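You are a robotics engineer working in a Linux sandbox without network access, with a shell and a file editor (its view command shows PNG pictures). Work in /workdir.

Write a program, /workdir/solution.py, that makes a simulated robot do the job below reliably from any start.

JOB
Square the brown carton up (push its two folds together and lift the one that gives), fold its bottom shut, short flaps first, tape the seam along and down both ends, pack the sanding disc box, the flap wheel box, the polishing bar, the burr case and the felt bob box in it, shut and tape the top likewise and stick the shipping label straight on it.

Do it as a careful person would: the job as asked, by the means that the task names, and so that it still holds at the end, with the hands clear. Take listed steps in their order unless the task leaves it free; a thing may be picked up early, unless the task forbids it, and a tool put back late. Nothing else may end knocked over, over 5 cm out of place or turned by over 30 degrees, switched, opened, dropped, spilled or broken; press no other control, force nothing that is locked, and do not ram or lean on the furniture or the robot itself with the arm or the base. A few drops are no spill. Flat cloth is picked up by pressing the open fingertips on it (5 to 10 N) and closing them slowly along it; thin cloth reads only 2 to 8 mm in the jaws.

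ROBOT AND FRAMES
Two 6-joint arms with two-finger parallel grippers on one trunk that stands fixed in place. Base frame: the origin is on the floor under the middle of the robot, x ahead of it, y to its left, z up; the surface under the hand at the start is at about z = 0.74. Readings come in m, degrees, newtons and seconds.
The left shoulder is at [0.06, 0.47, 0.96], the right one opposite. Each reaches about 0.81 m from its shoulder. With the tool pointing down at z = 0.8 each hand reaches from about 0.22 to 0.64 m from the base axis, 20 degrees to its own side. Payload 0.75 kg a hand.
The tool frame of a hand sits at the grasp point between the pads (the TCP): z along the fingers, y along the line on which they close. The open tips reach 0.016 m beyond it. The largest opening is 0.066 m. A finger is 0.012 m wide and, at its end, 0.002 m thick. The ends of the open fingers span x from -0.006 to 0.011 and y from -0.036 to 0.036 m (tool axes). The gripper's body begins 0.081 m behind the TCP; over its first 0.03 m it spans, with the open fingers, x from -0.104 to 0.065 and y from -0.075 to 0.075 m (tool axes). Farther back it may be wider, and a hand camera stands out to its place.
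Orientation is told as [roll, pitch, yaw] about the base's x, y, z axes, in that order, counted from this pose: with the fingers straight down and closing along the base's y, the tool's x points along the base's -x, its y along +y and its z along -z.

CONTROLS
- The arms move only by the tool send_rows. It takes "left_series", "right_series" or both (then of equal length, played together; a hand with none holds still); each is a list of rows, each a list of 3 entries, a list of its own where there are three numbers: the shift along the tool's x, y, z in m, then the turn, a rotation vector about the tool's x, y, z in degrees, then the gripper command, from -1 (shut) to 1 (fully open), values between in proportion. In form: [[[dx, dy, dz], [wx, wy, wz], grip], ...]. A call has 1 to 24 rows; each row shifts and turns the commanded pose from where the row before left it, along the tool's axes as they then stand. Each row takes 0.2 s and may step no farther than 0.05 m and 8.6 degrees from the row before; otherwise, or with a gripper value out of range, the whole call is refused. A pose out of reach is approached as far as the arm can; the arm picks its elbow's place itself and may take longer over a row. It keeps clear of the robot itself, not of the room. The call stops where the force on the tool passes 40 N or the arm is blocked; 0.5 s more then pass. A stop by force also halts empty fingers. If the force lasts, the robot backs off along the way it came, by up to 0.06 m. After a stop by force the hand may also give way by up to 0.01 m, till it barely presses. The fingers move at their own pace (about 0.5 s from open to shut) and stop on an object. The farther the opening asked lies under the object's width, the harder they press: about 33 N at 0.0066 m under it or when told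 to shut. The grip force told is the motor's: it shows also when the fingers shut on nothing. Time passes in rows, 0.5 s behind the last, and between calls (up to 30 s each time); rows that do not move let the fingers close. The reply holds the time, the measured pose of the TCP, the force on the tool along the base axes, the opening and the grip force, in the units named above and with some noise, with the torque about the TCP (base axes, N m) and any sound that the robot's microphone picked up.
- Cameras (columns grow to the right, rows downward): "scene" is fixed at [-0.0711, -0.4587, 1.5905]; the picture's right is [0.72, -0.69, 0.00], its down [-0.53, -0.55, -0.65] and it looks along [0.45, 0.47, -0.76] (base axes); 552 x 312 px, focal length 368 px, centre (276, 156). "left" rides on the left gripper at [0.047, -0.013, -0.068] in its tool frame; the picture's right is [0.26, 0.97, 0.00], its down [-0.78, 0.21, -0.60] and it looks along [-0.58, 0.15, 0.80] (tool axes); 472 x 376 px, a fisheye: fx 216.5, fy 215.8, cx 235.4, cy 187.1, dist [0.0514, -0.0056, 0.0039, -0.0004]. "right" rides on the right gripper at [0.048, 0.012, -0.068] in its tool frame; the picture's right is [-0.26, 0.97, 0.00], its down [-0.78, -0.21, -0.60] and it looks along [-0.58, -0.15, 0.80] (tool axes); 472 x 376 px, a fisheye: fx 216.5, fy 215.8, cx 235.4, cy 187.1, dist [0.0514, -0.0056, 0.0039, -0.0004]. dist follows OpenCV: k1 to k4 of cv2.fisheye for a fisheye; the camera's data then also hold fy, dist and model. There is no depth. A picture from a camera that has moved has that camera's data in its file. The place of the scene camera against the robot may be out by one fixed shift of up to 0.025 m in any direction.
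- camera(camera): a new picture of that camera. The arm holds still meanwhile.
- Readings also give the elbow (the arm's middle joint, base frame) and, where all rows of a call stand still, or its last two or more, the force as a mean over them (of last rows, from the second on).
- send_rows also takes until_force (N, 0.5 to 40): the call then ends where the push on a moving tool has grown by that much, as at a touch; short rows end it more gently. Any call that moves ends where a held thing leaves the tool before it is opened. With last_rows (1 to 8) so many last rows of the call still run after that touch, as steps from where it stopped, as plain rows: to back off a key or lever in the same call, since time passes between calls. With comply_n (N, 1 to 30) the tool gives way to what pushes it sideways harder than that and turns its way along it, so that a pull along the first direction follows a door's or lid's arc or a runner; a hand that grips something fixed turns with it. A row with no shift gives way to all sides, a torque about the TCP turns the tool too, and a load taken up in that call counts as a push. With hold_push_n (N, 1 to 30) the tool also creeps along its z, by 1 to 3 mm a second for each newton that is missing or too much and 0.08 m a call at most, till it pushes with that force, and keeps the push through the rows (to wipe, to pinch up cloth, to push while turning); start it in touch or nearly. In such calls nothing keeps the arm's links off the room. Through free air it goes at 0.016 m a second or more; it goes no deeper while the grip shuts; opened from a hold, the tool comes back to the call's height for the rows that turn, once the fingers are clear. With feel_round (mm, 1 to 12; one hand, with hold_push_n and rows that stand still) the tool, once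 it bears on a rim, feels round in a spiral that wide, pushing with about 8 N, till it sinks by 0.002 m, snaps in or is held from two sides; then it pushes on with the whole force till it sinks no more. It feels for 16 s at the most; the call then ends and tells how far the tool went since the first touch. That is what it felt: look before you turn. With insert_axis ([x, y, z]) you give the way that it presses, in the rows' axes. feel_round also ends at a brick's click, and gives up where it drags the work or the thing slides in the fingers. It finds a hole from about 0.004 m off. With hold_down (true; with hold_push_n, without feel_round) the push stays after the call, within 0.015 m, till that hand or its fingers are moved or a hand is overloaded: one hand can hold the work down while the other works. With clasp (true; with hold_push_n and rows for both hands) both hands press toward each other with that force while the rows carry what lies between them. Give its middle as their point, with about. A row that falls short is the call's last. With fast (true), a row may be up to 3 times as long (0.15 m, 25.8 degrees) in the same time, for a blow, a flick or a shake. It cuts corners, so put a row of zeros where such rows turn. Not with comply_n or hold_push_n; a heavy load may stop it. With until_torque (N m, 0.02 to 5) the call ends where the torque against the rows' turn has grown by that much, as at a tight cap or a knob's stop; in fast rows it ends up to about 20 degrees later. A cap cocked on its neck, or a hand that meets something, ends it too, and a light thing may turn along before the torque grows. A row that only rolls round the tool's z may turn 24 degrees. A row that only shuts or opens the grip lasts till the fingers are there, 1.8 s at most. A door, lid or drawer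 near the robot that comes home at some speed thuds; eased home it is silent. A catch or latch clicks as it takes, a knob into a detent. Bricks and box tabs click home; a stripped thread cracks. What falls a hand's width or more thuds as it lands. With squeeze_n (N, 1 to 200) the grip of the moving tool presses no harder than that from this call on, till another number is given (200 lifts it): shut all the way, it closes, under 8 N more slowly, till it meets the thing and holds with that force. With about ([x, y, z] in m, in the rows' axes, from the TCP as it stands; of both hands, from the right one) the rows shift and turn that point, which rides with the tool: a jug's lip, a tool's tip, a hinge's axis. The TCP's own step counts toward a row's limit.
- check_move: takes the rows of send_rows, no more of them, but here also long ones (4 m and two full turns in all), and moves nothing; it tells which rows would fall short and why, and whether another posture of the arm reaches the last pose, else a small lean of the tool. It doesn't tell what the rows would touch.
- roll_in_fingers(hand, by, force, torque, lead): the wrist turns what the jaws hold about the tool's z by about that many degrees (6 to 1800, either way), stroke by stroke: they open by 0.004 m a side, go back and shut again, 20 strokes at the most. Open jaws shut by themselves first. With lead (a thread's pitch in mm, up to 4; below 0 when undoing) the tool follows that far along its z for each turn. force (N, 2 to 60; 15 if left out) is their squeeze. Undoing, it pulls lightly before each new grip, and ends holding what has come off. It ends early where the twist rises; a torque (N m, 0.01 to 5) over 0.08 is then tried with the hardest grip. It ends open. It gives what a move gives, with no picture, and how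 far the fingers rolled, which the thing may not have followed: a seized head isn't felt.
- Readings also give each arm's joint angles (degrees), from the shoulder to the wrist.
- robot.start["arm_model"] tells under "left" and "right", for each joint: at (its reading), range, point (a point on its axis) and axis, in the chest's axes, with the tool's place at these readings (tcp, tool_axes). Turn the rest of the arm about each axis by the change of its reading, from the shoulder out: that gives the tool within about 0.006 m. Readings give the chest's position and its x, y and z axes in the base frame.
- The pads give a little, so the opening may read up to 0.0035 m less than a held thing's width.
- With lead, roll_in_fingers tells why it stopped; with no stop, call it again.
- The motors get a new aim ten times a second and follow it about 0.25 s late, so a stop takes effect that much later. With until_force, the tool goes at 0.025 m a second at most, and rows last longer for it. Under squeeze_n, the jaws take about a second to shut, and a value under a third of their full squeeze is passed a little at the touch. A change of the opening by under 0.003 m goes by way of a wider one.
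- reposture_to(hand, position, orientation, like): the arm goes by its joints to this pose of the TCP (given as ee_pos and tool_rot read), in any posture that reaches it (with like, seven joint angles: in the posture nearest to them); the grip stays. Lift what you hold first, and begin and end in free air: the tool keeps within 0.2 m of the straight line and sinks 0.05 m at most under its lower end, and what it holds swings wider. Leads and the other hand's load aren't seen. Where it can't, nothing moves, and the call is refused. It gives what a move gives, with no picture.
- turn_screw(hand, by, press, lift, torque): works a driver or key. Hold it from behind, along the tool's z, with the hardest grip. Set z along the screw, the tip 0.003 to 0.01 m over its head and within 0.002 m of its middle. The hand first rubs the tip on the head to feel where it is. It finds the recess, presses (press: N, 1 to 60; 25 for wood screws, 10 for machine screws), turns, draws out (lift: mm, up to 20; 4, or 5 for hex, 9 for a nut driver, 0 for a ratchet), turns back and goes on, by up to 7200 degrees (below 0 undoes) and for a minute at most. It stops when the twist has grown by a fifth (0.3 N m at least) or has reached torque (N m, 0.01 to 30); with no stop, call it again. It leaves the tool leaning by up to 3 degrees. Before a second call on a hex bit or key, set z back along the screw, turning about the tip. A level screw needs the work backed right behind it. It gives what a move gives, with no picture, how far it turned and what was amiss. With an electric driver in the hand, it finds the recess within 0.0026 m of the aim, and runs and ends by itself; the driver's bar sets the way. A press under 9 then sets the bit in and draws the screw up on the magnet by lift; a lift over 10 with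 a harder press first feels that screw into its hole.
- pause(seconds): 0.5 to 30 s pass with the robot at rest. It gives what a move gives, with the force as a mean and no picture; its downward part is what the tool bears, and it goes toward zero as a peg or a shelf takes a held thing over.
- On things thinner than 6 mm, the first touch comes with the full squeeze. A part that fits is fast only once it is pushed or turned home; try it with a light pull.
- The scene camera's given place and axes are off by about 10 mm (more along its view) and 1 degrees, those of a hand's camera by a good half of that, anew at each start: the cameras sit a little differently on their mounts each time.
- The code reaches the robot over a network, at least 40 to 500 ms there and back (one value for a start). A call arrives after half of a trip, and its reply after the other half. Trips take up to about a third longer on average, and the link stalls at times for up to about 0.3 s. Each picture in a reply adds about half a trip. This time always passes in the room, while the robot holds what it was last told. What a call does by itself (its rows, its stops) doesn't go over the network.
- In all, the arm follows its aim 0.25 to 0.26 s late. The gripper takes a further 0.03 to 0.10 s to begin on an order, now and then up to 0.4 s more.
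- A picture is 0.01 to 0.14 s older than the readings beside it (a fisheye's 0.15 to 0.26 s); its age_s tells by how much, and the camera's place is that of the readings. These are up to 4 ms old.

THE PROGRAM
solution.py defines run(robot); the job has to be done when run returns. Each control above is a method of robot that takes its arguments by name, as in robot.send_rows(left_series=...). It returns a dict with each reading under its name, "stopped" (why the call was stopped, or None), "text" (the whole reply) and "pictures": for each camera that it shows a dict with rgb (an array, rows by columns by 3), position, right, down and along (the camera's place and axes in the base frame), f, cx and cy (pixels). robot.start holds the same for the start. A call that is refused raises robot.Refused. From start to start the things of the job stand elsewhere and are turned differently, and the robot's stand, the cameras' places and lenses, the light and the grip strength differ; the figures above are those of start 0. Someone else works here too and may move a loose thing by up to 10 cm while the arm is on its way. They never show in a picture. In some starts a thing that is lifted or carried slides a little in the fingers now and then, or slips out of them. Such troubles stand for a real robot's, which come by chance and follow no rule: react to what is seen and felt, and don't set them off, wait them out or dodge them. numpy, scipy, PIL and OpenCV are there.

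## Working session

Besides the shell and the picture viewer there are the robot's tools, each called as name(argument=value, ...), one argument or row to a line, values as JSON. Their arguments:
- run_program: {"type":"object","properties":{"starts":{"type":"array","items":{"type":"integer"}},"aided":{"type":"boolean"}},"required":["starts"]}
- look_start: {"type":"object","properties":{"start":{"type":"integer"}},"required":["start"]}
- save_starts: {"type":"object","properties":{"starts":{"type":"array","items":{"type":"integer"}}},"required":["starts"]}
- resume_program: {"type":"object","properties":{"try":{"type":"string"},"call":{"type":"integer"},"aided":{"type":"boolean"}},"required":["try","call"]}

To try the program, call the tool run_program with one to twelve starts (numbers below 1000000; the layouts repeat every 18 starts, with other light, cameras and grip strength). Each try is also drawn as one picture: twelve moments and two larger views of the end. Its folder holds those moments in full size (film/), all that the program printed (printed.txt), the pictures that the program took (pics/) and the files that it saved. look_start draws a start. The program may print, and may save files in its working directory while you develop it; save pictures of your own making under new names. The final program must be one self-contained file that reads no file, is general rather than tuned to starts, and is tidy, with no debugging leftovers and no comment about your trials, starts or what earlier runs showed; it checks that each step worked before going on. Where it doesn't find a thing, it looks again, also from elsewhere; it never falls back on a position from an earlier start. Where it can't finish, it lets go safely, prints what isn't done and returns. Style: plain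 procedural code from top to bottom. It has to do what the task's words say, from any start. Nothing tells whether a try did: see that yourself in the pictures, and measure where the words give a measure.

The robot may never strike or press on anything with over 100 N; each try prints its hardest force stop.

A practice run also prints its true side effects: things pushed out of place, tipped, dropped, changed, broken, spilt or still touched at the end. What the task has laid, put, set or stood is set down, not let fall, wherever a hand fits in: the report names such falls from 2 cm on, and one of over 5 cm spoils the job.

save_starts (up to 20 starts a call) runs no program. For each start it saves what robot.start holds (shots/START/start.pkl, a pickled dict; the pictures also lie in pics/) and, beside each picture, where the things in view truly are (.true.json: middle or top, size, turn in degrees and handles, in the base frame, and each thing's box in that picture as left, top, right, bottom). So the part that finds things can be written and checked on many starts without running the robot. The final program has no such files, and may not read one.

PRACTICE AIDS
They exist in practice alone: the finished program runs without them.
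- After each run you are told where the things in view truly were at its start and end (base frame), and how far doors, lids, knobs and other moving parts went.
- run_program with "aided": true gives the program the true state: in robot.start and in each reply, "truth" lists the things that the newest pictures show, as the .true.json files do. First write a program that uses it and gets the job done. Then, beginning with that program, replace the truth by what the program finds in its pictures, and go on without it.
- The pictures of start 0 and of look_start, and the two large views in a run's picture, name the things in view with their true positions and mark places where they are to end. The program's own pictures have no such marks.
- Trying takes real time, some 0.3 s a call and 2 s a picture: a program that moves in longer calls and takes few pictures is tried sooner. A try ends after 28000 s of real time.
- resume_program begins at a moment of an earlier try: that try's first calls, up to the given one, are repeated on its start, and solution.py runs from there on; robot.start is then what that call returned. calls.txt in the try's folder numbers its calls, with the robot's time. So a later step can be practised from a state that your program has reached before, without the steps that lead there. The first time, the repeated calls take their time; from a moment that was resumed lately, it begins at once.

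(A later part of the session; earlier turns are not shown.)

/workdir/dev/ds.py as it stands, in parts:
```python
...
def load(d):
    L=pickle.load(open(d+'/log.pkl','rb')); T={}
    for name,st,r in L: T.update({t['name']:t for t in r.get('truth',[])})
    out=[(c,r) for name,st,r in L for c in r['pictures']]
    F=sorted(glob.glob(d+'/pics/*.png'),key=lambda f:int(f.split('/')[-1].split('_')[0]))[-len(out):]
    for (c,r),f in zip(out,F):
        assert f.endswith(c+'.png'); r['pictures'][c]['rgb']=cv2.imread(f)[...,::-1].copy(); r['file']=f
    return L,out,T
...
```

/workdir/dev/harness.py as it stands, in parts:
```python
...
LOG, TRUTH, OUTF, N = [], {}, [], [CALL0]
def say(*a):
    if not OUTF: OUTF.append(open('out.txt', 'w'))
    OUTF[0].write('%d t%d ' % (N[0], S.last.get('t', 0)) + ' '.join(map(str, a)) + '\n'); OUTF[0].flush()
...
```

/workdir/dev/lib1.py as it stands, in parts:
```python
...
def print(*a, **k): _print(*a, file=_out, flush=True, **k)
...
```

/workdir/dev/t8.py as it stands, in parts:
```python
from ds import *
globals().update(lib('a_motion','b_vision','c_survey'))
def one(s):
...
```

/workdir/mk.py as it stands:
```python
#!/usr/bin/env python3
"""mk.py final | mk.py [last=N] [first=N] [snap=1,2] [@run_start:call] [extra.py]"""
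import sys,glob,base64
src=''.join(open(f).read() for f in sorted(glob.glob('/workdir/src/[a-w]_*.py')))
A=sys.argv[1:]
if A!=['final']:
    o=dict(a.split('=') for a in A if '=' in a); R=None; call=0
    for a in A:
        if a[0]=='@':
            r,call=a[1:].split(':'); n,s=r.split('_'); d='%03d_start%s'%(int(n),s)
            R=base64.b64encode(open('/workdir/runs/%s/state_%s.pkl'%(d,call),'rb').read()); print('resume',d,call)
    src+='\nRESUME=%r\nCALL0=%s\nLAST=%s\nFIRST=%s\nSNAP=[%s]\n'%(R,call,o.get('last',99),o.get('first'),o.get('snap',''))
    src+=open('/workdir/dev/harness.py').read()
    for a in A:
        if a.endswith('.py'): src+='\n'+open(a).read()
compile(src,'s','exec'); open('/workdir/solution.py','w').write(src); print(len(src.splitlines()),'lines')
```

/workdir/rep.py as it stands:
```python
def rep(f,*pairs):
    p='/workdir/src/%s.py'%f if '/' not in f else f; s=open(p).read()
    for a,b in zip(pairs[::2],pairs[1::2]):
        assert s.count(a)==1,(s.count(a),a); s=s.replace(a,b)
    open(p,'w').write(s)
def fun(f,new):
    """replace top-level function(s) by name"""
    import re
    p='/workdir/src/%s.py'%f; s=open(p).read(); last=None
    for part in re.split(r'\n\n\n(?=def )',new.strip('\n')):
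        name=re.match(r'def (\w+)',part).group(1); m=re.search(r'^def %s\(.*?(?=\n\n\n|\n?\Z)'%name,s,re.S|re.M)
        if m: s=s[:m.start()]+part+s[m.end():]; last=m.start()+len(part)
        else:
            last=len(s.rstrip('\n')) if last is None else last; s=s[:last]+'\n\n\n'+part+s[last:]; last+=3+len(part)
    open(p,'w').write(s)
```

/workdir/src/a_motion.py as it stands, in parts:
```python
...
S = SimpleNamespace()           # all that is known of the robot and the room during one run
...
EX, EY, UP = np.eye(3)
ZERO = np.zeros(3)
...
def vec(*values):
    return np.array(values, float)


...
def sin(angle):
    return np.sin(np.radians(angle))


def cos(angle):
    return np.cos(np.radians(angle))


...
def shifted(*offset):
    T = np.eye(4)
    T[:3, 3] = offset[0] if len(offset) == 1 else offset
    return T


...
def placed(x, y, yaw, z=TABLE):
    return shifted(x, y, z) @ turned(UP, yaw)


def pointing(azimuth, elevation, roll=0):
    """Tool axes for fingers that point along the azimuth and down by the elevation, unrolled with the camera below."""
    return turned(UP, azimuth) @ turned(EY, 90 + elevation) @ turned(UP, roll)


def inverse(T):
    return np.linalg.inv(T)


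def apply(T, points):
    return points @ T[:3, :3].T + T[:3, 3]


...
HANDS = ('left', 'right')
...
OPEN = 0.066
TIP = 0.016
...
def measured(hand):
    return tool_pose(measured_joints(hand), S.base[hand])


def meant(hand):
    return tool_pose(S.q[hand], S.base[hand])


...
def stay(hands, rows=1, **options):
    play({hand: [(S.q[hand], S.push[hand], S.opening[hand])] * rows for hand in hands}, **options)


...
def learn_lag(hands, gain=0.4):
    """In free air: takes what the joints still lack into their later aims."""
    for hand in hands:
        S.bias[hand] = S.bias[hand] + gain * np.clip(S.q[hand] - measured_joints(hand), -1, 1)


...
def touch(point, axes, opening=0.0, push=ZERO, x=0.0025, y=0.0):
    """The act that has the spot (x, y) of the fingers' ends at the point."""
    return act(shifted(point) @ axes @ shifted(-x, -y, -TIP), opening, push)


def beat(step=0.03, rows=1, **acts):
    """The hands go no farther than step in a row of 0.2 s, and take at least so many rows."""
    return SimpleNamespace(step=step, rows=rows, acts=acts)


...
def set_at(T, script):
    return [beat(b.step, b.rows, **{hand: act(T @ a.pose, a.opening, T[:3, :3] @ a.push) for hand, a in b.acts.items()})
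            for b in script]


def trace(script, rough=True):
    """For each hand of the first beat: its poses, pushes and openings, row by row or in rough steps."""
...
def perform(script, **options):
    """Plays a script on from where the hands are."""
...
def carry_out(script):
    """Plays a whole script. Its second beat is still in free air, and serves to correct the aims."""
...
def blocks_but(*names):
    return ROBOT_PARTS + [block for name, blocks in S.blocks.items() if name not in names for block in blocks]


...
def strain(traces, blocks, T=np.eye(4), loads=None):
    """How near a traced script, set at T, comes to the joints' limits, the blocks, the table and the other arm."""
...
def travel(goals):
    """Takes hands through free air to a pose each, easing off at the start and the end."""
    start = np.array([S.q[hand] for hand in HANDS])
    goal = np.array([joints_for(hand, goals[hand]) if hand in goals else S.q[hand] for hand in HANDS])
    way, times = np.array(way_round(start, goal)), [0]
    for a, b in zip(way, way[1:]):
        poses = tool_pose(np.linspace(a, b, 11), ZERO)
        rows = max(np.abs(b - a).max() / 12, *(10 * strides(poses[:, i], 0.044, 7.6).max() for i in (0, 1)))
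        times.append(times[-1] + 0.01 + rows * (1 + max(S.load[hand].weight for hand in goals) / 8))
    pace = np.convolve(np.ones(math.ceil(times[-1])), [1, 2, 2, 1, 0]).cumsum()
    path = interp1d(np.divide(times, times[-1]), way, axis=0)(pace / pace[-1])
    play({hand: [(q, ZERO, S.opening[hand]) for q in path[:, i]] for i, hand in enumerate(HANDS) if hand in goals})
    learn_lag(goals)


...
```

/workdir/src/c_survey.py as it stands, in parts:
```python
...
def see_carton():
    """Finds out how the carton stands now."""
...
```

```bash
cd /workdir; cut -c1-190 runs/044_start0/out.txt | head -70; grep -v place runs/044_start13/out.txt | cut -c1-190 | head -36
```

```text
0 t0 STEP 0 finding the things
55 t127  errors [-0.8  0.5 -0.2  2.5  0.8 -1.4] [-0.1  0.4  0.1 -0.1  0.9  4.4] bias [-0.32  1.58  0.29  0.28 -0.16 -0.22] [-0.01  0.09  0.32  0.33  0.15 -0.28] 
 SEEN (427.5 -3.4) yaw -78.2 wall 2 up[0 0 0 0] low[0 0 0 0] roll 90 
 TRUE (432.0 -4.0 746)? yaw -77.9 tilt 0 wall 2.0 b[0? 0 0 0] t[0? 0? 0 0]
55 t127    place tape gun [ 0.622 -0.214  0.77 ] 0
55 t127    place label [0.568 0.319 0.815] -18
55 t127    place sanding disc box [0.362 0.287 0.759] -5 err [-3.9  0.8  0. ] 0.5 tilt 0
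55 t127    place flap wheel box [0.608 0.48  0.758] -36 err [-5.1 -2.4  0. ] -0.2 tilt 0
55 t127    place polishing bar [0.439 0.353 0.753] -75 err [-3.3  0.7  0. ] -0.3 tilt 0
55 t127    place burr case [ 0.419 -0.352  0.751] 5 err [-5.1  0.8  0. ] -0.0 tilt 0
62 t150    place felt bob box [ 0.441 -0.468  0.757] -7 err [-4.6  1.1  0. ] -0.4 tilt 0
62 t150 STEP 1 squaring the carton up
64 t158    open_carton l err[-3  0 -5] F[1 0 2] w0.0 r err[-2 -1 -2] F[0 1 2] w0.0 | 
65 t163    open_carton l err[ 0 -1 -1] F[-2  1 -4] w0.0 r err[1 0 0] F[ 0 -1 -3] w0.0 | (414.5 -19.0 746) yaw -91.1 tilt 0 wall 2.0 b[0? 0 0 0] t[0? 0 0 0]
69 t167    agreement 1.00 1.73
69 t167  SEEN (410.5 -19.3) yaw -91.2 wall 2 up[0 0 0 0] low[0 0 0 0] roll 90 cpu 3
69 t167  TRUE (414.5 -19.0 746) yaw -91.1 tilt 0 wall 2.0 b[0? 0 0 0] t[0? 0 0 0]
71 t176    open_carton l err[ 0  1 -1] F[-1  1  1] w0.0 r err[ 0 -1  0] F[0 0 2] w66.1 | 
74 t187 STOP stopped in row 4 (left hand): the arm was blocked (hand on something outside); the commanded pose is now the measured one t: 189.0 left_ee_pos: [0.4489, 0.136, 0.7674] left_tool
74 t189 TROUBLE an arm was stopped on its way ['open_carton', 'work', 'carry_out', 'perform', 'play']
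75 t191    back_off l err[4 5 9] F[ 5  0 -3] w0.0 | (439.0 -43.0 860) yaw -96.9 tilt 26 wall 2.0 b[0? 0 0 0] t[0? 0 0 0]
76 t194    back_off r err[0 3 6] F[ 1  1 -3] w66.1 | (360.0 -62.0 746) yaw -108.6 tilt 0 wall 2.0 b[0? 0 0 1] t[0? 0 0 0]
79 t198    agreement 1.00 1.43
79 t198  SEEN (355.8 -61.9) yaw -108.4 wall 2 up[0 0 0 0] low[0 0 0 0] roll 90 cpu 3
79 t198  TRUE (360.0 -62.0 746) yaw -108.6 tilt 0 wall 2.0 b[0? 0 0 1] t[0 0 0 0]
81 t208    open_carton l err[2 1 5] F[ 2 -1  2] w0.0 r err[0 2 2] F[1 0 1] w0.0 | 
83 t214    open_carton l err[ 1 -1  5] F[-1  0 -3] w0.0 r err[4 1 0] F[-2  0 -3] w0.0 | (400.5 -18.5 746) yaw -95.7 tilt 0 wall 2.0 b[0? 0 0 1?] t[0 0 0 0]
87 t217    agreement 1.00 1.70
87 t217  SEEN (396.1 -18.9) yaw -95.2 wall 2 up[0 0 0 0] low[0 0 0 0] roll 90 cpu 3
87 t217  TRUE (400.5 -18.5 746) yaw -95.7 tilt 0 wall 2.0 b[0? 0 0 1] t[0 0 0 0]
89 t226    open_carton l err[ 1 -6 13] F[-7  0 17] w0.0 r err[-1  0  0] F[1 2 2] w65.8 | 
93 t247    open_carton l err[ 5  4 -5] F[ 0 -1 -3] w0.0 r err[ -1  -5 -22] F[-5 -8  0] w65.8 | (416.5 -69.5 746) yaw -87.1 tilt 0 wall 2.0 b[0? 0 0 1] t[0? 0 0 0]
96 t272    open_carton r err[1 0 0] F[ 5  5 -1] w65.8 | (416.5 -69.5 746) yaw -87.1 tilt 0 wall 2.0 b[0? 0 0 1] t[0? 0 0 0]
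100 t275    agreement 0.93 1.37
100 t275  SEEN (412.4 -69.8) yaw -87.1 wall 2 up[0 0 0 0] low[0 0 0 0] roll 90 cpu 3
100 t275  TRUE (416.5 -69.5 746) yaw -87.1 tilt 0 wall 2.0 b[0? 0 0 1] t[0? 0 0 0]
102 t285    open_carton l err[ 1  2 -4] F[1 0 2] w0.0 r err[1 0 0] F[1 0 2] w0.0 | 
103 t290    open_carton l err[ 2 -2  2] F[ 0  1 -3] w0.0 r err[1 1 1] F[ 0  0 -3] w0.0 | (404.0 -19.5 746) yaw -94.6 tilt 0 wall 2.0 b[0? 0 0 1] t[0? 0 0 0]
107 t294    agreement 0.99 1.53
107 t294  SEEN (399.9 -19.8) yaw -94.2 wall 2 up[0 0 0 0] low[0 0 0 0] roll 90 cpu 3
107 t294  TRUE (404.0 -19.5 746) yaw -94.6 tilt 0 wall 2.0 b[0? 0 0 1] t[0? 0 0 0]
109 t302    open_carton l err[  4 -11  22] F[-5 -3 22] w0.0 r err[0 1 1] F[0 0 1] w66.1 | 
110 t302 STOP stopped in row 5 (left hand): the force on the tool passed its limit at 40 N (the readings are from after the stop); the commanded pose is now the measured one t: 304.6 left_ee
110 t304 TROUBLE an arm was stopped on its way ['open_carton', 'work', 'carry_out', 'perform', 'play']
111 t307    back_off l err[ 2 -1 -6] F[-2 -1 -3] w0.0 | (404.0 -19.5 746) yaw -94.6 tilt 0 wall 2.0 b[0? 0 0 1] t[0? 0 0 0]
112 t310    back_off r err[ 3 -4  4] F[ 0  0 -3] w66.1 | (404.0 -19.5 746) yaw -94.6 tilt 0 wall 2.0 b[0? 0 0 1] t[0? 0 0 0]
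115 t314    agreement 1.00 1.60
115 t314  SEEN (399.7 -19.4) yaw -94.2 wall 2 up[0 0 0 0] low[0 0 0 0] roll 90 cpu 3
115 t314  TRUE (404.0 -19.5 746) yaw -94.6 tilt 0 wall 2.0 b[0 0 0 1] t[0? 0 0 0]
115 t314 TROUBLE the carton does not take the shape that it should ['_run_code', '<module>', 'run', 'square_up', 'work_until']
115 t314 END FAILED in 1: the carton does not take the shape that it should cpu 33
0 t0 STEP 0 finding the things
56 t140  errors [ 0.7 -0.4 -0.5 -1.1  1.4 -4.2] [-0.6 -0.3 -0.5  3.  -0.6 -2.4] bias [-0.21  1.47  0.7  -0.21 -0.52 -0.04] [ 0.13  0.17 -0.1  -0.28  0.05  0.41] 
 SEEN (347.7 78.7) yaw -89.6 wall 2 up[0 0 0 0] low[0 0 0 0] roll 90 
 TRUE (345.0 75.0 746)? yaw -90.0 tilt 0 wall 2.0 b[0 0 0 0] t[0? 0? 0 0]
56 t140 STEP 1 squaring the carton up
59 t161    open_carton l err[-4  3 -7] F[ 2 -1  2] w0.0 r err[ 0 -1 -1] F[0 0 1] w0.0 | 
60 t165    open_carton l err[-3  1 -4] F[-1  0 -2] w0.0 r err[-1  2  0] F[-1  0 -3] w0.0 | (334.5 64.5 746)? yaw -91.1 tilt 0 wall 2.0 b[0 0 0 0] t[0? 0 0 0]
64 t170    agreement 1.00 1.66
64 t170  SEEN (328.2 57.8) yaw -90.6 wall 2 up[0 0 0 0] low[0 0 0 0] roll 90 cpu 2
64 t170  TRUE (325.5 54.0 746) yaw -91.1 tilt 0 wall 2.0 b[0 0 0 0] t[0? 0 0 0]
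66 t179    open_carton l err[-1  2  0] F[ 0 -1  1] w0.0 r err[1 0 1] F[0 0 3] w66.0 | 
68 t184 STOP stopped in row 12 (right hand): the force on the tool passed its limit at 45 N (the readings are from after the stop); the commanded pose is now the measured one t: 187.8 left_e
68 t187 TROUBLE an arm was stopped on its way ['open_carton', 'work', 'carry_out', 'perform', 'play']
69 t190    back_off l err[ 1 -2  2] F[-1  0 -4] w0.0 | (331.5 85.0 748) yaw -88.3 tilt 1 wall 2.0 b[0? 0 0 0] t[0? 0 0 0]
70 t193    back_off r err[-2  2 12] F[ 1  0 -2] w66.0 | (331.5 85.0 746) yaw -88.3 tilt 0 wall 2.0 b[0? 0 0 0] t[0? 0 0 0]
73 t197    agreement 1.00 1.82
73 t197  SEEN (334.1 89.2) yaw -87.6 wall 2 up[0 0 0 0] low[0 0 0 0] roll 90 cpu 3
73 t197  TRUE (331.5 85.0 746) yaw -88.3 tilt 0 wall 2.0 b[0 0 0 0] t[0? 0 0? 0]
75 t207    open_carton l err[ 2 -1  2] F[ 2 -1  2] w0.0 r err[0 3 5] F[0 0 2] w0.0 | 
76 t212    open_carton l err[-2 -2  0] F[-1  1 -3] w0.0 r err[ 1 -1  3] F[ 0  1 -3] w0.0 | (320.5 52.0 746) yaw -90.6 tilt 0 wall 2.0 b[0? 0 0 0?] t[0 0 0 0]
80 t215    agreement 0.99 1.52
80 t215  SEEN (324.0 55.7) yaw -89.8 wall 2 up[0 0 0 0] low[0 0 0 0] roll 90 cpu 3
80 t215  TRUE (320.5 52.0 746) yaw -90.6 tilt 0 wall 2.0 b[0 0 0 0] t[0? 0 0 0]
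82 t225    open_carton l err[0 2 1] F[-2  2  2] w0.0 r err[-1  0  1] F[0 0 2] w65.5 | 
84 t230 STOP stopped in row 13 (right hand): the force on the tool passed its limit at 44 N (the readings are from after the stop); the commanded pose is now the measured one t: 234.1 left_e
84 t234 TROUBLE an arm was stopped on its way ['open_carton', 'work', 'carry_out', 'perform', 'play']
85 t236    back_off l err[ 1 -2  1] F[-2 -1 -3] w0.0 | (330.5 88.0 746) yaw -87.1 tilt 0 wall 2.0 b[0? -1 0 1] t[0? 0 0 0]
86 t239    back_off r err[4 0 0] F[ 0  1 -3] w65.5 | (330.5 88.0 746) yaw -87.1 tilt 0 wall 2.0 b[0? 0 0 0] t[0? 0 0 0]
89 t243    agreement 1.00 1.79
89 t243  SEEN (332.7 92.0) yaw -86.8 wall 2 up[0 0 0 0] low[0 0 0 0] roll 90 cpu 3
89 t243  TRUE (330.5 88.0 746) yaw -87.1 tilt 0 wall 2.0 b[0 0 0 0] t[0? 0 0? 0]
91 t254    open_carton l err[1 1 1] F[ 0 -1  1] w0.0 r err[ 2 -1 -1] F[1 1 2] w0.0 | 
92 t258    open_carton l err[-2 -3 -1] F[-1  0 -3] w0.0 r err[2 1 2] F[ 0  0 -2] w0.0 | (329.0 52.5 746) yaw -90.0 tilt 0 wall 2.0 b[0 0 0? 0?] t[0? 0 0 0]
96 t262    agreement 1.00 1.62
96 t262  SEEN (332.3 56.3) yaw -89.6 wall 2 up[0 0 0 0] low[0 0 0 0] roll 90 cpu 3
96 t262  TRUE (329.0 52.5 746) yaw -90.0 tilt 0 wall 2.0 b[0 0 0 0] t[0? 0 0 0]
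```

```bash
cd /workdir && head -4 runs/044_start*/calls.txt; python -c "
import pickle,numpy as np
np.set_printoptions(precision=2,suppress=True,linewidth=200)
for s in (0,13):
  L=pickle.load(open('runs/044_start%d/log.pkl'%s,'rb'))
  for n,st,r in L[:4]+L[20:24]+L[63:74]:
    if 'left_joint angles' in r:
      print(st['call'],n,*[(st['aim'][h]-np.delete(r[h+'_joint angles'],2)*sg,st['bias'][h]) for h,sg in(('left',np.array([-1,1,1,-1,1,-1])),('right',1))])
"; cat dev/e6.py
```

```text
==> runs/044_start0/calls.txt <==
1 0.8 s reposture_to
2 1.8 s reposture_to
3 3.9 s send_rows
4 4.1 s camera

==> runs/044_start13/calls.txt <==
1 0.9 s reposture_to
2 1.9 s reposture_to
3 4.7 s send_rows
4 5.0 s camera

==> runs/044_start5/calls.txt <==
1 0.8 s reposture_to
2 1.5 s reposture_to
3 4.5 s send_rows
4 4.5 s camera
1 reposture_to (array([ 0.  , -1.05, -0.35,  0.1 , -0.1 , -0.1 ]), array([0., 0., 0., 0., 0., 0.])) (array([0. , 0. , 0. , 0.1, 0.1, 0. ]), array([0., 0., 0., 0., 0., 0.]))
2 reposture_to (array([ 0.  , -1.05, -0.35,  0.2 , -0.1 , -0.1 ]), array([0., 0., 0., 0., 0., 0.])) (array([ 0.  , -1.4 , -0.35, -0.1 ,  0.  ,  0.  ]), array([0., 0., 0., 0., 0., 0.]))
3 send_rows (array([-0.22, -0.41,  0.19,  0.2 , -0.34, -0.26]), array([0., 0., 0., 0., 0., 0.])) (array([-0.05, -2.07,  0.08, -0.2 , -0.4 , -0.19]), array([0., 0., 0., 0., 0., 0.]))
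22 send_rows (array([-0.15, -0.14, -0.74, -0.07, -0.24,  0.43]), array([-0.22,  0.36, -0.1 , -0.48,  0.  ,  0.19])) (array([ 0.15, -0.19, -0.28, -0.12, -0.1 ,  0.23]), array([ 0.21,  1.08, -0.35,  0.08, -0.28,  0.13]))
24 send_rows (array([ 0.13, -0.27, -0.7 , -0.61,  0.09, -0.21]), array([-0.13,  0.23, -0.04, -0.38, -0.18,  0.25])) (array([ 0.19, -0.02, -0.38, -0.16, -0.01,  0.31]), array([ 0.25,  1.25, -0.35,  0.04, -0.29,  0.21]))
64 send_rows (array([-0.12, -0.11, -0.24,  0.12,  0.07, -0.09]), array([-0.11,  0.51, -0.03,  0.14,  0.  , -0.12])) (array([ 0.01, -0.31,  0.39,  0.07, -0.62,  0.09]), array([-0.09,  0.04,  0.47,  0.25, -0.26, -0.22]))
65 send_rows (array([-0.09, -2.81, -0.58,  0.01,  0.18,  0.14]), array([-0.01,  0.24, -0.23,  0.21,  0.19, -0.17])) (array([ 0.09, -2.61, -0.39,  0.24,  0.1 , -0.33]), array([-0.13, -0.04,  0.36,  0.22, -0.37,  0.05]))
67 send_rows (array([-0.28, -0.04, -0.5 , -0.06,  0.42, -0.32]), array([-0.01,  0.24, -0.23,  0.21,  0.19, -0.17])) (array([-0.31, -0.3 , -0.24,  0.23, -0.57,  0.16]), array([-0.13, -0.04,  0.36,  0.22, -0.37,  0.05]))
70 send_rows (array([ 0.38, -0.17, -0.02, -0.26,  0.14, -0.25]), array([-0.05,  0.2 , -0.37,  0.17,  0.2 , -0.19])) (array([-0.18, -0.32,  0.37,  0.22, -0.45,  0.13]), array([-0.14, -0.07,  0.43,  0.17, -0.37,  0.05]))
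71 send_rows (array([-0.01, -0.17, -0.29, -0.49, -0.33,  0.27]), array([ 0.06,  0.12, -0.26,  0.05,  0.25, -0.17])) (array([-0.04, -0.22,  0.43,  0.  , -0.71, -0.1 ]), array([-0.09, -0.1 ,  0.38,  0.13, -0.32,  0.05]))
72 send_rows (array([-1.47, -0.57, -0.89, -0.59,  0.29, -1.12]), array([-0.11,  0.03, -0.17, -0.22, -0.02,  0.07])) (array([ 1.91, -3.01, -0.68,  1.55, -0.59, -0.04]), array([ 0.06, -0.06,  0.36, -0.06, -0.45,  0.01]))
73 send_rows (array([-7.04, -0.1 , -1.31, -2.34,  0.59,  0.04]), array([-0.11,  0.03, -0.17, -0.22, -0.02,  0.07])) (array([ 1.57, -1.94,  0.45,  2.26, -1.44, -0.42]), array([ 0.06, -0.06,  0.36, -0.06, -0.45,  0.01]))
74 send_rows (array([ 20.19, -30.97,  16.47,  14.15,  24.21,   2.96]), array([-0.11,  0.03, -0.17, -0.22, -0.02,  0.07])) (array([ 11.18,  10.97, -17.84,  -5.09,   6.84,  13.69]), array([ 0.06, -0.06,  0.36, -0.06, -0.45,  0.01]))
1 reposture_to (array([ 0.1 , -0.9 , -0.35, -0.1 ,  0.  ,  0.2 ]), array([0., 0., 0., 0., 0., 0.])) (array([ 0. , -0.1,  0.2,  0. , -0.1,  0. ]), array([0., 0., 0., 0., 0., 0.]))
2 reposture_to (array([ 0.1 , -0.9 , -0.35, -0.1 ,  0.  ,  0.2 ]), array([0., 0., 0., 0., 0., 0.])) (array([ 0.  , -1.9 ,  0.75,  0.  , -0.8 ,  0.  ]), array([0., 0., 0., 0., 0., 0.]))
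3 send_rows (array([-0.02, -0.41, -0.47, -0.2 , -0.34, -0.16]), array([0., 0., 0., 0., 0., 0.])) (array([-0.25, -2.17,  0.28, -0.  , -0.6 , -0.39]), array([0., 0., 0., 0., 0., 0.]))
21 send_rows (array([ 0.36, -0.88, -0.65,  0.43, -0.45, -0.71]), array([-0.19,  0.25, -0.07, -0.03,  0.11,  0.05])) (array([ 0.07,  0.03, -0.56,  0.04, -0.02,  0.15]), array([ 0.13,  1.2 , -0.63,  0.04, -0.2 ,  0.25]))
22 send_rows (array([ 0.19, -1.55, -0.77, -0.5 , -0.39,  0.67]), array([-0.19,  0.25, -0.07, -0.03,  0.11,  0.05])) (array([-0.03,  0.03, -0.56,  0.04, -0.02,  0.15]), array([ 0.13,  1.2 , -0.63,  0.04, -0.2 ,  0.25]))
24 send_rows (array([-0.05,  0.25, -1.29,  0.2 ,  0.65, -0.41]), array([-0.1 ,  0.09, -0.04, -0.16, -0.01,  0.33])) (array([-0.03,  0.14, -0.46,  0.14, -0.03,  0.15]), array([ 0.13,  1.41, -0.63,  0.04, -0.21,  0.25]))
65 send_rows (array([ 0.05, -0.14,  0.45, -0.41, -0.28,  0.17]), array([-0.21,  0.26,  0.31,  0.1 , -0.56, -0.37])) (array([-0.08,  0.04, -0.3 ,  0.18,  0.05,  0.14]), array([ 0.17,  0.28, -0.44,  0.19,  0.17,  0.  ]))
66 send_rows (array([-0.11,  0.21,  0.1 , -1.7 , -0.53,  1.25]), array([-0.17,  0.14,  0.33, -0.05, -0.37, -0.19])) (array([ 0.18, -0.04,  0.05,  0.04, -0.47,  0.36]), array([ 0.13,  0.26, -0.42,  0.13,  0.2 ,  0.02]))
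67 send_rows (array([-1.2 ,  0.17, -0.76, -1.05,  0.38, -0.06]), array([-0.24,  0.25,  0.25, -0.75, -0.34,  0.51])) (array([ 1.7 , -2.9 , -1.84,  0.92, -0.11,  0.73]), array([ 0.28,  0.17, -0.15, -0.04, -0.13,  0.33]))
68 send_rows (array([-12.17,   4.64,  -7.11, -19.58,   3.44,   6.5 ]), array([-0.24,  0.25,  0.25, -0.75, -0.34,  0.51])) (array([ -0.8 , -12.05,   9.66,   4.75,  -2.79,  -3.57]), array([ 0.28,  0.17, -0.15, -0.04, -0.13,  0.33]))
69 send_rows (array([ 0.27, -1.19, -0.62, -0.29,  0.34,  0.57]), array([-0.24,  0.25,  0.25, -0.75, -0.34,  0.51])) (array([ 0.1,  0. , -0.4, -0.4,  0.5,  0. ]), array([ 0.28,  0.17, -0.15, -0.04, -0.13,  0.33]))
70 send_rows (array([ 0.27, -1.09, -0.42, -0.39,  0.24,  0.57]), array([-0.24,  0.25,  0.25, -0.75, -0.34,  0.51])) (array([-0.16, -0.61, -1.43, -0.52,  0.97,  0.27]), array([ 0.28,  0.17, -0.15, -0.04, -0.13,  0.33]))
71 send_rows (array([ 0.36, -1.11, -0.63, -1.2 ,  0.06,  1.21]), array([-0.24,  0.25,  0.25, -0.75, -0.34,  0.51])) (array([-0.11, -0.4 , -0.22,  0.29,  0.37, -1.14]), array([ 0.28,  0.17, -0.15, -0.04, -0.13,  0.33]))
74 send_rows (array([ 0.43,  0.51, -0.55, -0.54, -0.16,  0.57]), array([ 0.06,  0.42,  0.21, -0.99, -0.26,  0.83])) (array([-0.33,  0.89, -0.36, -0.21,  0.49, -0.56]), array([ 0.06,  0.57, -0.21,  0.15,  0.15, -0.07]))
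def main():
    c = {t['name']: t for t in S.robot.start['truth']}['brown carton']
    u = dirn(c['yaw']); v = np.cross(UP, u); o = V(*c['centre'][:2], 0.742) - 0.11 * u
    def L(a, z, t): R = frame(u * math.sin(math.radians(t)) - UP * math.cos(math.radians(t)), x=v); return tip(o + a * u + z * UP, R)
    def Rr(a, z, t, finger=1):
        R = frame(-u * math.sin(math.radians(t)) - UP * math.cos(math.radians(t)), x=-v); return tip(o + a * u + z * UP, R, 0, -0.033 * finger)
    S.grip['left'] = -1
    jmove(left=L(-0.012, 0.09, 28), right=Rr(0.382, 0.09, 15))
    move(left=L(-0.012, 0.012, 28), right=Rr(0.382, 0.012, 15))
    move(left=L(-0.012, 0.0, 28), right=Rr(0.382, 0.003, 15), step=0.003); brief()
    move(right=Rr(0.358, 0.003, 15), step=0.004); brief()
    move(left=L(-0.012, 0.0, 28), right=Rr(0.356, 0.003, 15), step=0.0005, push={'left': 14 * u, 'right': -14 * u}); brief()
    def arc(a, r=0.15): return 0.22 + r * math.cos(math.radians(a)), r * math.sin(math.radians(a))
    for a, f, t in [(4, 14, 15), (7, 14, 15), (12, 10, 15), (20, 6, 15), (35, 3, 15), (60, 2, 15)]:
        x, z = arc(a)
        move(left=L(-0.012, 0.0, 28), right=Rr(x - 0.012, z - 0.002, t), step=0.002 + a / 5000, push={'left': f * u, 'right': -f * u}); brief(a)
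    snap('scene'); snap('right')
    if T()['brown carton back wall']['now'] > 160: return
    move(left=L(-0.012, 0.006, 34), step=0.003); brief()
    s = 0.10
    for a, tl, dz in [(65, 38, 0.003), (85, 46, 0.006), (98, 50, 0.01)]:
        x, z = arc(a)
        move(left=L(s, 0.008, tl), right=Rr(x + s, z - dz, 15), step=0.012); brief(a)
    move(right=Rr(x + s, z - 0.016, 10), step=0.003); brief()
    snap('scene')
    move(left=L(s - 0.09, 0.04, 50)); brief()
    move(left=L(-0.12, 0.14, 40)); brief()
    x0 = x + s - 0.065 - arc(98)[0]
    for a in [110, 120, 110, 98, 110, 130, 120, 110, 98, 120, 140, 130, 120, 110, 98]:
        x, z = arc(a)
        move(right=Rr(x + x0, z - 0.003, 0, -1), step=0.012, push={'right': 0 * u}); brief(a)
        if a == 140: snap('scene')
    shift('right', [0, 0, 0.03], step=0.005); brief()
    S.last = S.robot.pause(seconds=3); brief()
    snap('scene')
```

View /workdir/runs/044_start0/film.png

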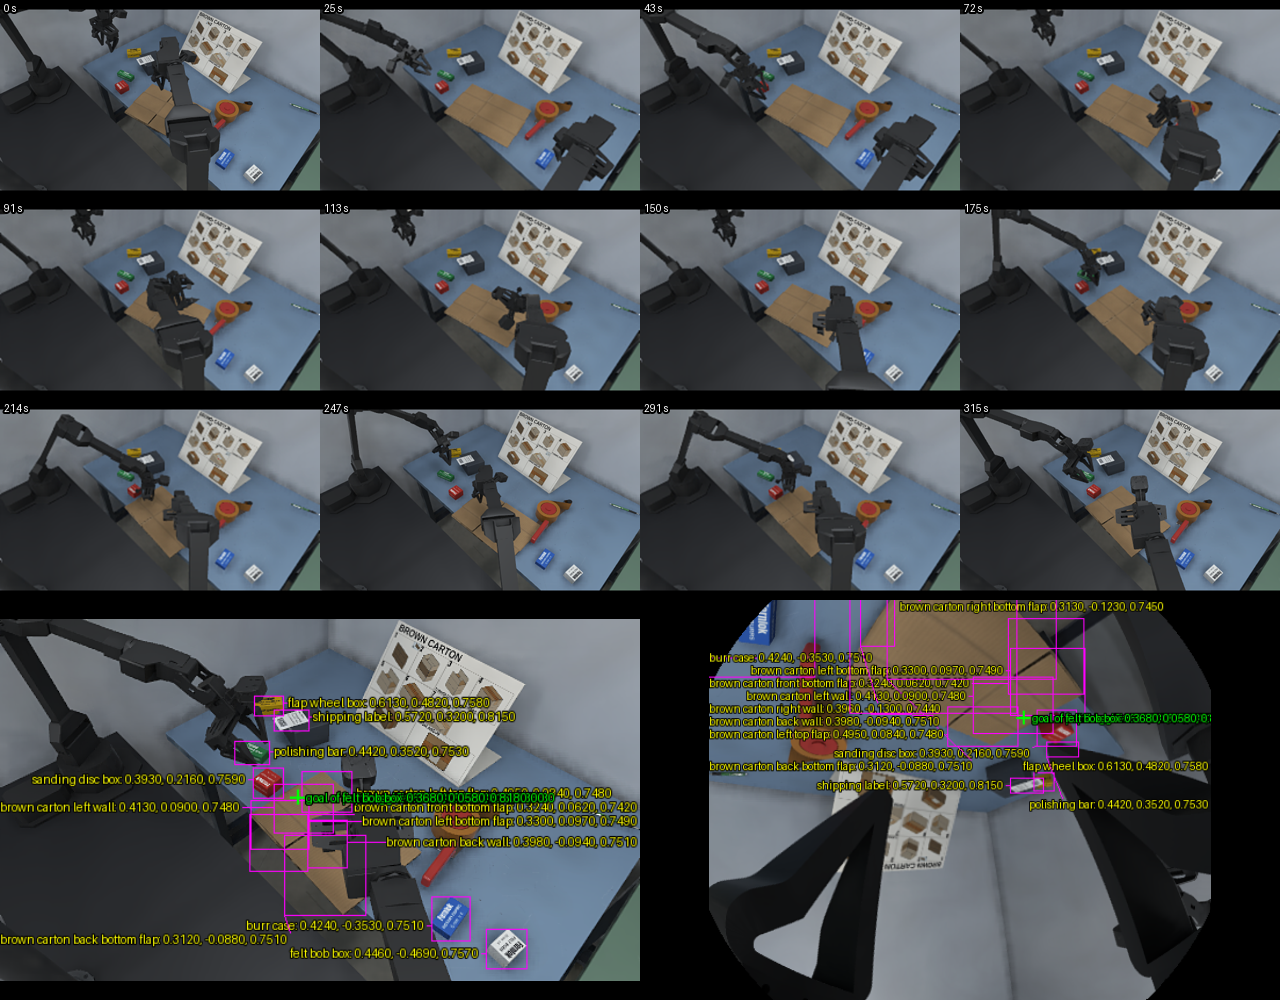

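```bash
cd /workdir && python - <<'EOF'
from rep import *
rep('a_motion','''    start = np.array([S.q[hand] for hand in HANDS])
''','''    goals = {hand: T for hand, T in goals.items() if not np.allclose(T, meant(hand), atol=0.001)}
    if not goals:
        return stay(HANDS, 2)
    start = np.array([S.q[hand] for hand in HANDS])
''')
EOF
cat > dev/x1.py <<'EOF'
def experiment():
    for lt, h, F in ((40, 9.2, 14), (28, 9.2, 14), (40, 7, 14), (40, 11, 14), (40, 4, 14), (33, 9.2, 8)):
        box = S.box; T = placed(*box[:3]) @ shifted(-0.185, 0, 0)
        def left(x, z, push=ZERO, roll=90): return touch(vec(x, 0, z), pointing(0, 90 - lt, LR), 0, push)
        def right(x, z, push=ZERO): return touch(vec(0.37 + x, 0, z), pointing(180, 75, RR), OPEN, push, y=-sin(RR) * OPEN / 2)
        best = []
        for LR in (90, -90):
            for RR in (90, -90): best.append((strain(trace([beat(left=left(-.006, 0), right=right(.008, 0))]), blocks_but('carton'), T), LR, RR))
        _, LR, RR = min(best); say('TRIAL', lt, h, F, min(best))
        def go(*s): perform(set_at(T, s)); say('      wall', 180 - TRUTH['brown carton back wall']['now'], 'tilt', TRUTH['brown carton']['tilt'], 'tips', tips())
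        def tips(): return np.r_[apply(inverse(T) @ measured('left'), vec(.0025, 0, TIP)), apply(inverse(T) @ measured('right'), vec(.0025, -sin(RR) * OPEN / 2, TIP))].round(4) * 1000
        carry_out(set_at(T, [beat(s, left=left(-.006, z), right=right(.008, z)) for z, s in ((.08, 0), (.012, .015))]))
        go(beat(.003, left=left(-.006, 0, -2 * UP), right=right(.008, -.001, -2 * UP)))
        floor = tips()[5] / 1000 - 0.0005; z = floor + h / 1000
        go(beat(.003, right=right(.005, z))); learn_lag(['right'], 1)
        go(beat(.003, right=right(0, z)))
        go(beat(.003, right=right(-.006, z)))
        go(beat(rows=4, left=left(-.006, 0, F * EX - 2 * UP), right=right(-.006, z, -F * EX)))
        for a in (6, 12):
            go(beat(.003, right=right(-.006 - .15 * (1 - cos(a)), z + .15 * (sin(a) - sin(2)), -F * EX)))
        go(beat(.005, right=right(-.006, z, -4 * EX), left=left(-.006, 0, 4 * EX)))
        go(beat(.005, right=right(.006, z), left=left(-.012, 0.004)), beat(right=right(0, .06), left=left(-.012, .06)), beat(right=right(-.15, .05)), beat(.01, right=right(-.15, .009, -4 * UP)), beat(rows=3, right=right(-.15, .009, -4 * UP)), beat(right=right(-.15, .06)))
        see_carton()
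EOF
./mk.py @44_13:64 dev/x1.py
```

```text
resume 044_start13 64
1748 lines
```

resume_program(
  try="044_start13",
  call=64,
  aided=true,
)

```text
start 13: the program ran to its end; ended at 415 s after 96 calls; force stops 0; side effects: none; picture: runs/045_start13/film.png
truly, at the start (base frame, m): brown carton middle [0.345, 0.15, 0.742], turned -90.0 degrees; sanding disc box middle [0.244, 0.519, 0.759], turned 133.0 degrees; brown carton inside top [0.303, 0.15, 0.818], turned -90.0 degrees; flap wheel box middle [0.354, 0.532, 0.758], turned -36.0 degrees; polishing bar middle [0.556, 0.234, 0.753], turned 130.0 degrees; burr case middle [0.271, -0.387, 0.751], turned 114.0 degrees; felt bob box middle [0.384, -0.366, 0.757], turned -19.0 degrees; shipping label middle [0.473, 0.395, 0.815], turned -90.0 degrees; brown carton back wall middle [0.345, 0.0, 0.751], turned to 178.0 degrees (shut 90.0, open 0.0); brown carton back top flap middle [0.431, 0.0, 0.751], turned to 0.0 degrees (shut 90.0, open 0.0); brown carton back bottom flap middle [0.259, 0.0, 0.751], turned to 0.0 degrees (shut 90.0, open 0.0); brown carton front top flap middle [0.431, 0.15, 0.742], turned to 0.0 degrees (shut 90.0, open 0.0); brown carton left wall middle [0.345, 0.185, 0.748], turned to 2.0 degrees (shut 90.0, open 0.0); brown carton front bottom flap middle [0.259, 0.15, 0.742], turned to 0.0 degrees (shut 90.0, open 0.0); brown carton left top flap middle [0.428, 0.185, 0.748], turned to 0.0 degrees (shut 90.0, open 0.0); red tape gun middle [0.363, -0.215, 0.769], turned 0.0 degrees
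truly, at the end (base frame, m): sanding disc box middle [0.244, 0.519, 0.759], turned 133.0 degrees; brown carton inside top [0.316, 0.186, 0.818], turned -97.0 degrees; flap wheel box middle [0.354, 0.532, 0.758], turned -36.0 degrees; polishing bar middle [0.556, 0.234, 0.753], turned 130.0 degrees; burr case middle [0.271, -0.387, 0.751], turned 114.0 degrees; felt bob box middle [0.384, -0.366, 0.757], turned -19.0 degrees; shipping label middle [0.473, 0.395, 0.815], turned -90.0 degrees; brown carton left bottom flap middle [0.28, 0.225, 0.748], turned to 0.0 degrees (shut 90.0, open 0.0); brown carton back bottom flap middle [0.255, 0.042, 0.751], turned to 0.0 degrees (shut 90.0, open 0.0); brown carton back wall middle [0.341, 0.032, 0.751], turned to 178.0 degrees (shut 90.0, open 0.0); brown carton front bottom flap middle [0.272, 0.191, 0.742], turned to 0.1 degrees (shut 90.0, open 0.0); brown carton left wall middle [0.362, 0.216, 0.748], turned to 2.0 degrees (shut 90.0, open 0.0); brown carton back top flap middle [0.427, 0.022, 0.751], turned to 0.0 degrees (shut 90.0, open 0.0); brown carton left top flap middle [0.444, 0.206, 0.748], turned to 0.0 degrees (shut 90.0, open 0.0); brown carton front top flap middle [0.444, 0.171, 0.742], turned to 0.1 degrees (shut 90.0, open 0.0); red tape gun middle [0.363, -0.215, 0.769], turned 0.0 degrees
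truly, parts that move: brown carton back wall turns from 90 (shut) to 0 (open) degrees: 178 at the start, 166.7 to 178 on the way, 178 at the end; brown carton back top flap turns from 90 (shut) to 0 (open) degrees: 0 at the start, 0 to 0 on the way, 0 at the end; brown carton back bottom flap turns from 90 (shut) to 0 (open) degrees: 0 at the start, 0 to 0 on the way, 0 at the end; brown carton front top flap turns from 90 (shut) to 0 (open) degrees: 0 at the start, 0 to 0.1 on the way, 0.1 at the end; brown carton left wall turns from 90 (shut) to 0 (open) degrees: 2 at the start, 2 to 13.3 on the way, 2 at the end; brown carton front bottom flap turns from 90 (shut) to 0 (open) degrees: 0 at the start, 0 to 0.1 on the way, 0.1 at the end; brown carton left top flap turns from 90 (shut) to 0 (open) degrees: 0 at the start, 0 to 0 on the way, 0 at the end; brown carton left bottom flap turns from 90 (shut) to 0 (open) degrees: 0 at the start, 0 to 0 on the way, 0 at the end
ok
```

```bash
cd /workdir; grep -v "  go\|agreem\|experiment " runs/045*/out.txt | cut -c1-150
```

```text
64 t170 TRIAL 40 9.2 14 (np.float64(0.9182168861140267), 90, -90)
68 t183       wall 2.0 tilt 0 tips [ -8.1   1.    1.3 379.9   0.9   1.5]
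69 t185       wall 2.0 tilt 0 tips [ -7.9   0.4   1.  372.3   1.1   9.5]
70 t186       wall 2.0 tilt 0 tips [ -8.    0.2   0.9 370.6  -1.6  10.4]
71 t187       wall 2.0 tilt 0 tips [ -8.    0.2   0.9 365.5  -0.   10.1]
72 t189       wall 2.3000000000000114 tilt 0 tips [ -7.    4.5   1.1 362.8   0.5  11.6]
73 t190       wall 5.800000000000011 tilt 0 tips [ -6.8   5.2   1.3 362.3   1.2  20.1]
74 t192       wall 13.099999999999994 tilt 0 tips [ -6.8   6.2   1.3 358.7   3.8  39.6]
75 t194       wall 2.4000000000000057 tilt 0 tips [ -6.6   6.6   1.1 363.7   1.   11.7]
76 t200       wall 2.0 tilt 0 tips [-12.9   0.7  59.2 220.6  -2.   60. ]
80 t209  SEEN (331.4 65.1) yaw -91.1 wall 2 up[0 0 0 0] low[0 0 0 0] roll 90 cpu 2
80 t209  TRUE (329.0 61.0 746) yaw -91.7 tilt 0 wall 2.0 b[- 0 0 0] t[- 0 0 0]
80 t209 TRIAL 28 9.2 14 (np.float64(0.6546826670585983), 90, -90)
84 t224       wall 2.0 tilt 0 tips [ -7.3  -0.6   1.2 380.1  -0.7   1.4]
85 t226       wall 2.0 tilt 0 tips [ -7.5  -1.2   0.9 373.6   1.2   9.8]
86 t227       wall 2.0 tilt 0 tips [ -7.5  -1.2   0.9 370.5  -1.4  10.4]
87 t228       wall 2.0 tilt 0 tips [ -7.5  -1.2   0.9 364.7  -0.3  10.5]
88 t230       wall 2.0999999999999943 tilt 0 tips [ -6.4   4.9   1.  363.3   0.2  11.2]
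89 t231       wall 5.800000000000011 tilt 0 tips [ -6.2   6.4   1.5 362.5   1.9  20.6]
90 t233       wall 13.199999999999989 tilt 0 tips [ -6.1   6.5   1.6 359.8   3.4  39.3]
91 t235       wall 2.3000000000000114 tilt 0 tips [ -6.4   7.4   1.2 365.1   0.8  11.8]
92 t241       wall 2.0 tilt 0 tips [-10.5   2.9  62.4 220.4  -2.7  61.2]
96 t250  SEEN (337.6 73.8) yaw -92.5 wall 2 up[0 0 0 0] low[0 0 0 0] roll 90 cpu 2
96 t250  TRUE (335.0 70.0 746) yaw -92.9 tilt 0 wall 2.0 b[- 0 0 0] t[- 0 0 0]
96 t250 TRIAL 40 7 14 (np.float64(0.341193749772675), 90, -90)
100 t266       wall 2.0 tilt 0 tips [ -6.9   1.    1.5 379.7   0.9   2.1]
101 t267       wall 2.0 tilt 0 tips [ -6.7   0.4   1.2 374.5  -0.5   7.5]
102 t268       wall 2.0 tilt 0 tips [ -6.5   0.3   1.4 370.    1.2  10.5]
103 t270       wall 2.0 tilt 0 tips [ -6.5   0.3   1.4 364.8   1.    9.7]
104 t271       wall 2.3000000000000114 tilt 0 tips [ -7.1   4.5   1.5 362.8   1.5  10.9]
105 t273       wall 5.900000000000006 tilt 0 tips [ -7.1   4.5   1.5 361.6   2.5  19.7]
106 t275       wall 12.800000000000011 tilt 0 tips [ -7.    5.3   1.8 358.9   4.2  37.6]
107 t277       wall 2.1999999999999886 tilt 0 tips [ -6.8   4.9   1.9 362.8   2.   11. ]
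108 t282       wall 2.0 tilt 0 tips [-12.9  -0.   59.7 219.9  -2.   59.1]
112 t291  SEEN (340.9 82.9) yaw -93.5 wall 2 up[0 0 0 0] low[0 0 0 0] roll 90 cpu 2
112 t291  TRUE (338.0 79.0 746) yaw -94.0 tilt 0 wall 2.0 b[- 0 0 0] t[- 0 0 0]
112 t291 TRIAL 40 11 14 (np.float64(0.1782304114531642), 90, -90)
116 t307       wall 2.0 tilt 0 tips [ -7.   -0.4   1.4 380.1   1.3   1.7]
117 t308       wall 2.0 tilt 0 tips [ -6.6   0.2   1.8 373.6   0.4  12.4]
118 t310       wall 2.0 tilt 0 tips [ -6.6   0.2   1.8 371.   -1.1  11.9]
119 t311       wall 2.0 tilt 0 tips [ -6.4  -0.4   1.4 364.4  -0.3  11.9]
120 t312       wall 2.3000000000000114 tilt 0 tips [ -6.6   3.8   1.5 363.4   1.8  13.2]
121 t314       wall 5.099999999999994 tilt 0 tips [ -6.5   4.6   1.7 362.8   1.   19.7]
122 t316       wall 13.300000000000011 tilt 0 tips [ -6.7   4.7   1.7 359.4   3.4  41.1]
123 t318       wall 2.0 tilt 0 tips [ -6.    4.8   1.4 364.4   0.7  12. ]
124 t323       wall 2.0 tilt 0 tips [-10.9  -1.9  58.2 219.5  -1.6  57.8]
128 t332  SEEN (344.9 92.4) yaw -94.1 wall 2 up[0 0 0 0] low[0 0 0 0] roll 90 cpu 2
128 t332  TRUE (339.5 84.0 746)? yaw -94.6 tilt 0 wall 2.0 b[- 0 0 0] t[- 0 0 0]
128 t332 TRIAL 40 4 14 (np.float64(0.13873311604598199), 90, -90)
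132 t347       wall 2.0 tilt 0 tips [ -7.    0.3   1.8 379.3   1.    2.1]
133 t349       wall 2.0 tilt 0 tips [ -7.3   0.4   2.  371.6   1.5   7.5]
134 t350       wall 2.0 tilt 0 tips [ -7.3   0.1   1.4 371.3  -1.5   4.2]
135 t351       wall 2.0 tilt 0 tips [ -7.1  -0.1   1.6 365.5  -0.2   3.4]
136 t353       wall 2.0 tilt 0 tips [ -6.9   3.9   1.7 362.3   0.1   5.8]
137 t354       wall 2.0 tilt 0 tips [ -7.1   4.9   1.7 361.9   0.7  14.4]
138 t356       wall 2.0 tilt 0 tips [ -7.1   4.9   1.7 361.1   0.1  29.1]
139 t358       wall 2.0 tilt 0 tips [ -6.7   6.2   1.7 363.5  -0.7   5.5]
140 t364       wall 2.0 tilt 0 tips [-13.4  -0.1  60.8 218.8  -2.5  56.4]
144 t373  SEEN (349.1 101.7) yaw -95.5 wall 2 up[0 0 0 0] low[0 0 0 0] roll 90 cpu 2
144 t373  TRUE (341.0 88.5 746)? yaw -95.8 tilt 0 wall 2.0 b[- 0 0 0] t[- 0 0 0]
144 t373 TRIAL 33 9.2 8 (np.float64(0.11287992367702683), 90, -90)
148 t388       wall 2.0 tilt 0 tips [ -7.1   0.2   1.6 380.4   1.2   1.8]
149 t390       wall 2.0 tilt 0 tips [ -7.6   0.6   1.8 373.6   0.4   8.4]
150 t391       wall 2.0 tilt 0 tips [ -7.6   0.6   1.8 371.1  -1.6  10.1]
151 t392       wall 2.0 tilt 0 tips [ -7.7   0.5   1.7 364.2   0.2  11.5]
152 t394       wall 2.0999999999999943 tilt 0 tips [ -7.    4.5   1.7 363.3   0.2  12.1]
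153 t395       wall 2.1999999999999886 tilt 0 tips [ -7.1   5.    1.7 362.9   0.3  21. ]
154 t397       wall 12.099999999999994 tilt 0 tips [ -7.1   5.    1.7 359.6   1.1  37.6]
155 t399       wall 2.6999999999999886 tilt 0 tips [ -6.7   6.3   2.3 363.5  -0.6  13.4]
156 t405       wall 2.0 tilt 0 tips [-12.3   2.4  60.3 218.8  -2.6  61.7]
160 t414  SEEN (352.1 110.7) yaw -96.2 wall 2 up[0 0 0 0] low[0 0 0 0] roll 90 cpu 3
160 t414  TRUE (342.0 93.0 746)? yaw -96.9 tilt 0 wall 2.0 b[- 0 0 0] t[- 0 0 0]
160 t414 END ok cpu 15
```

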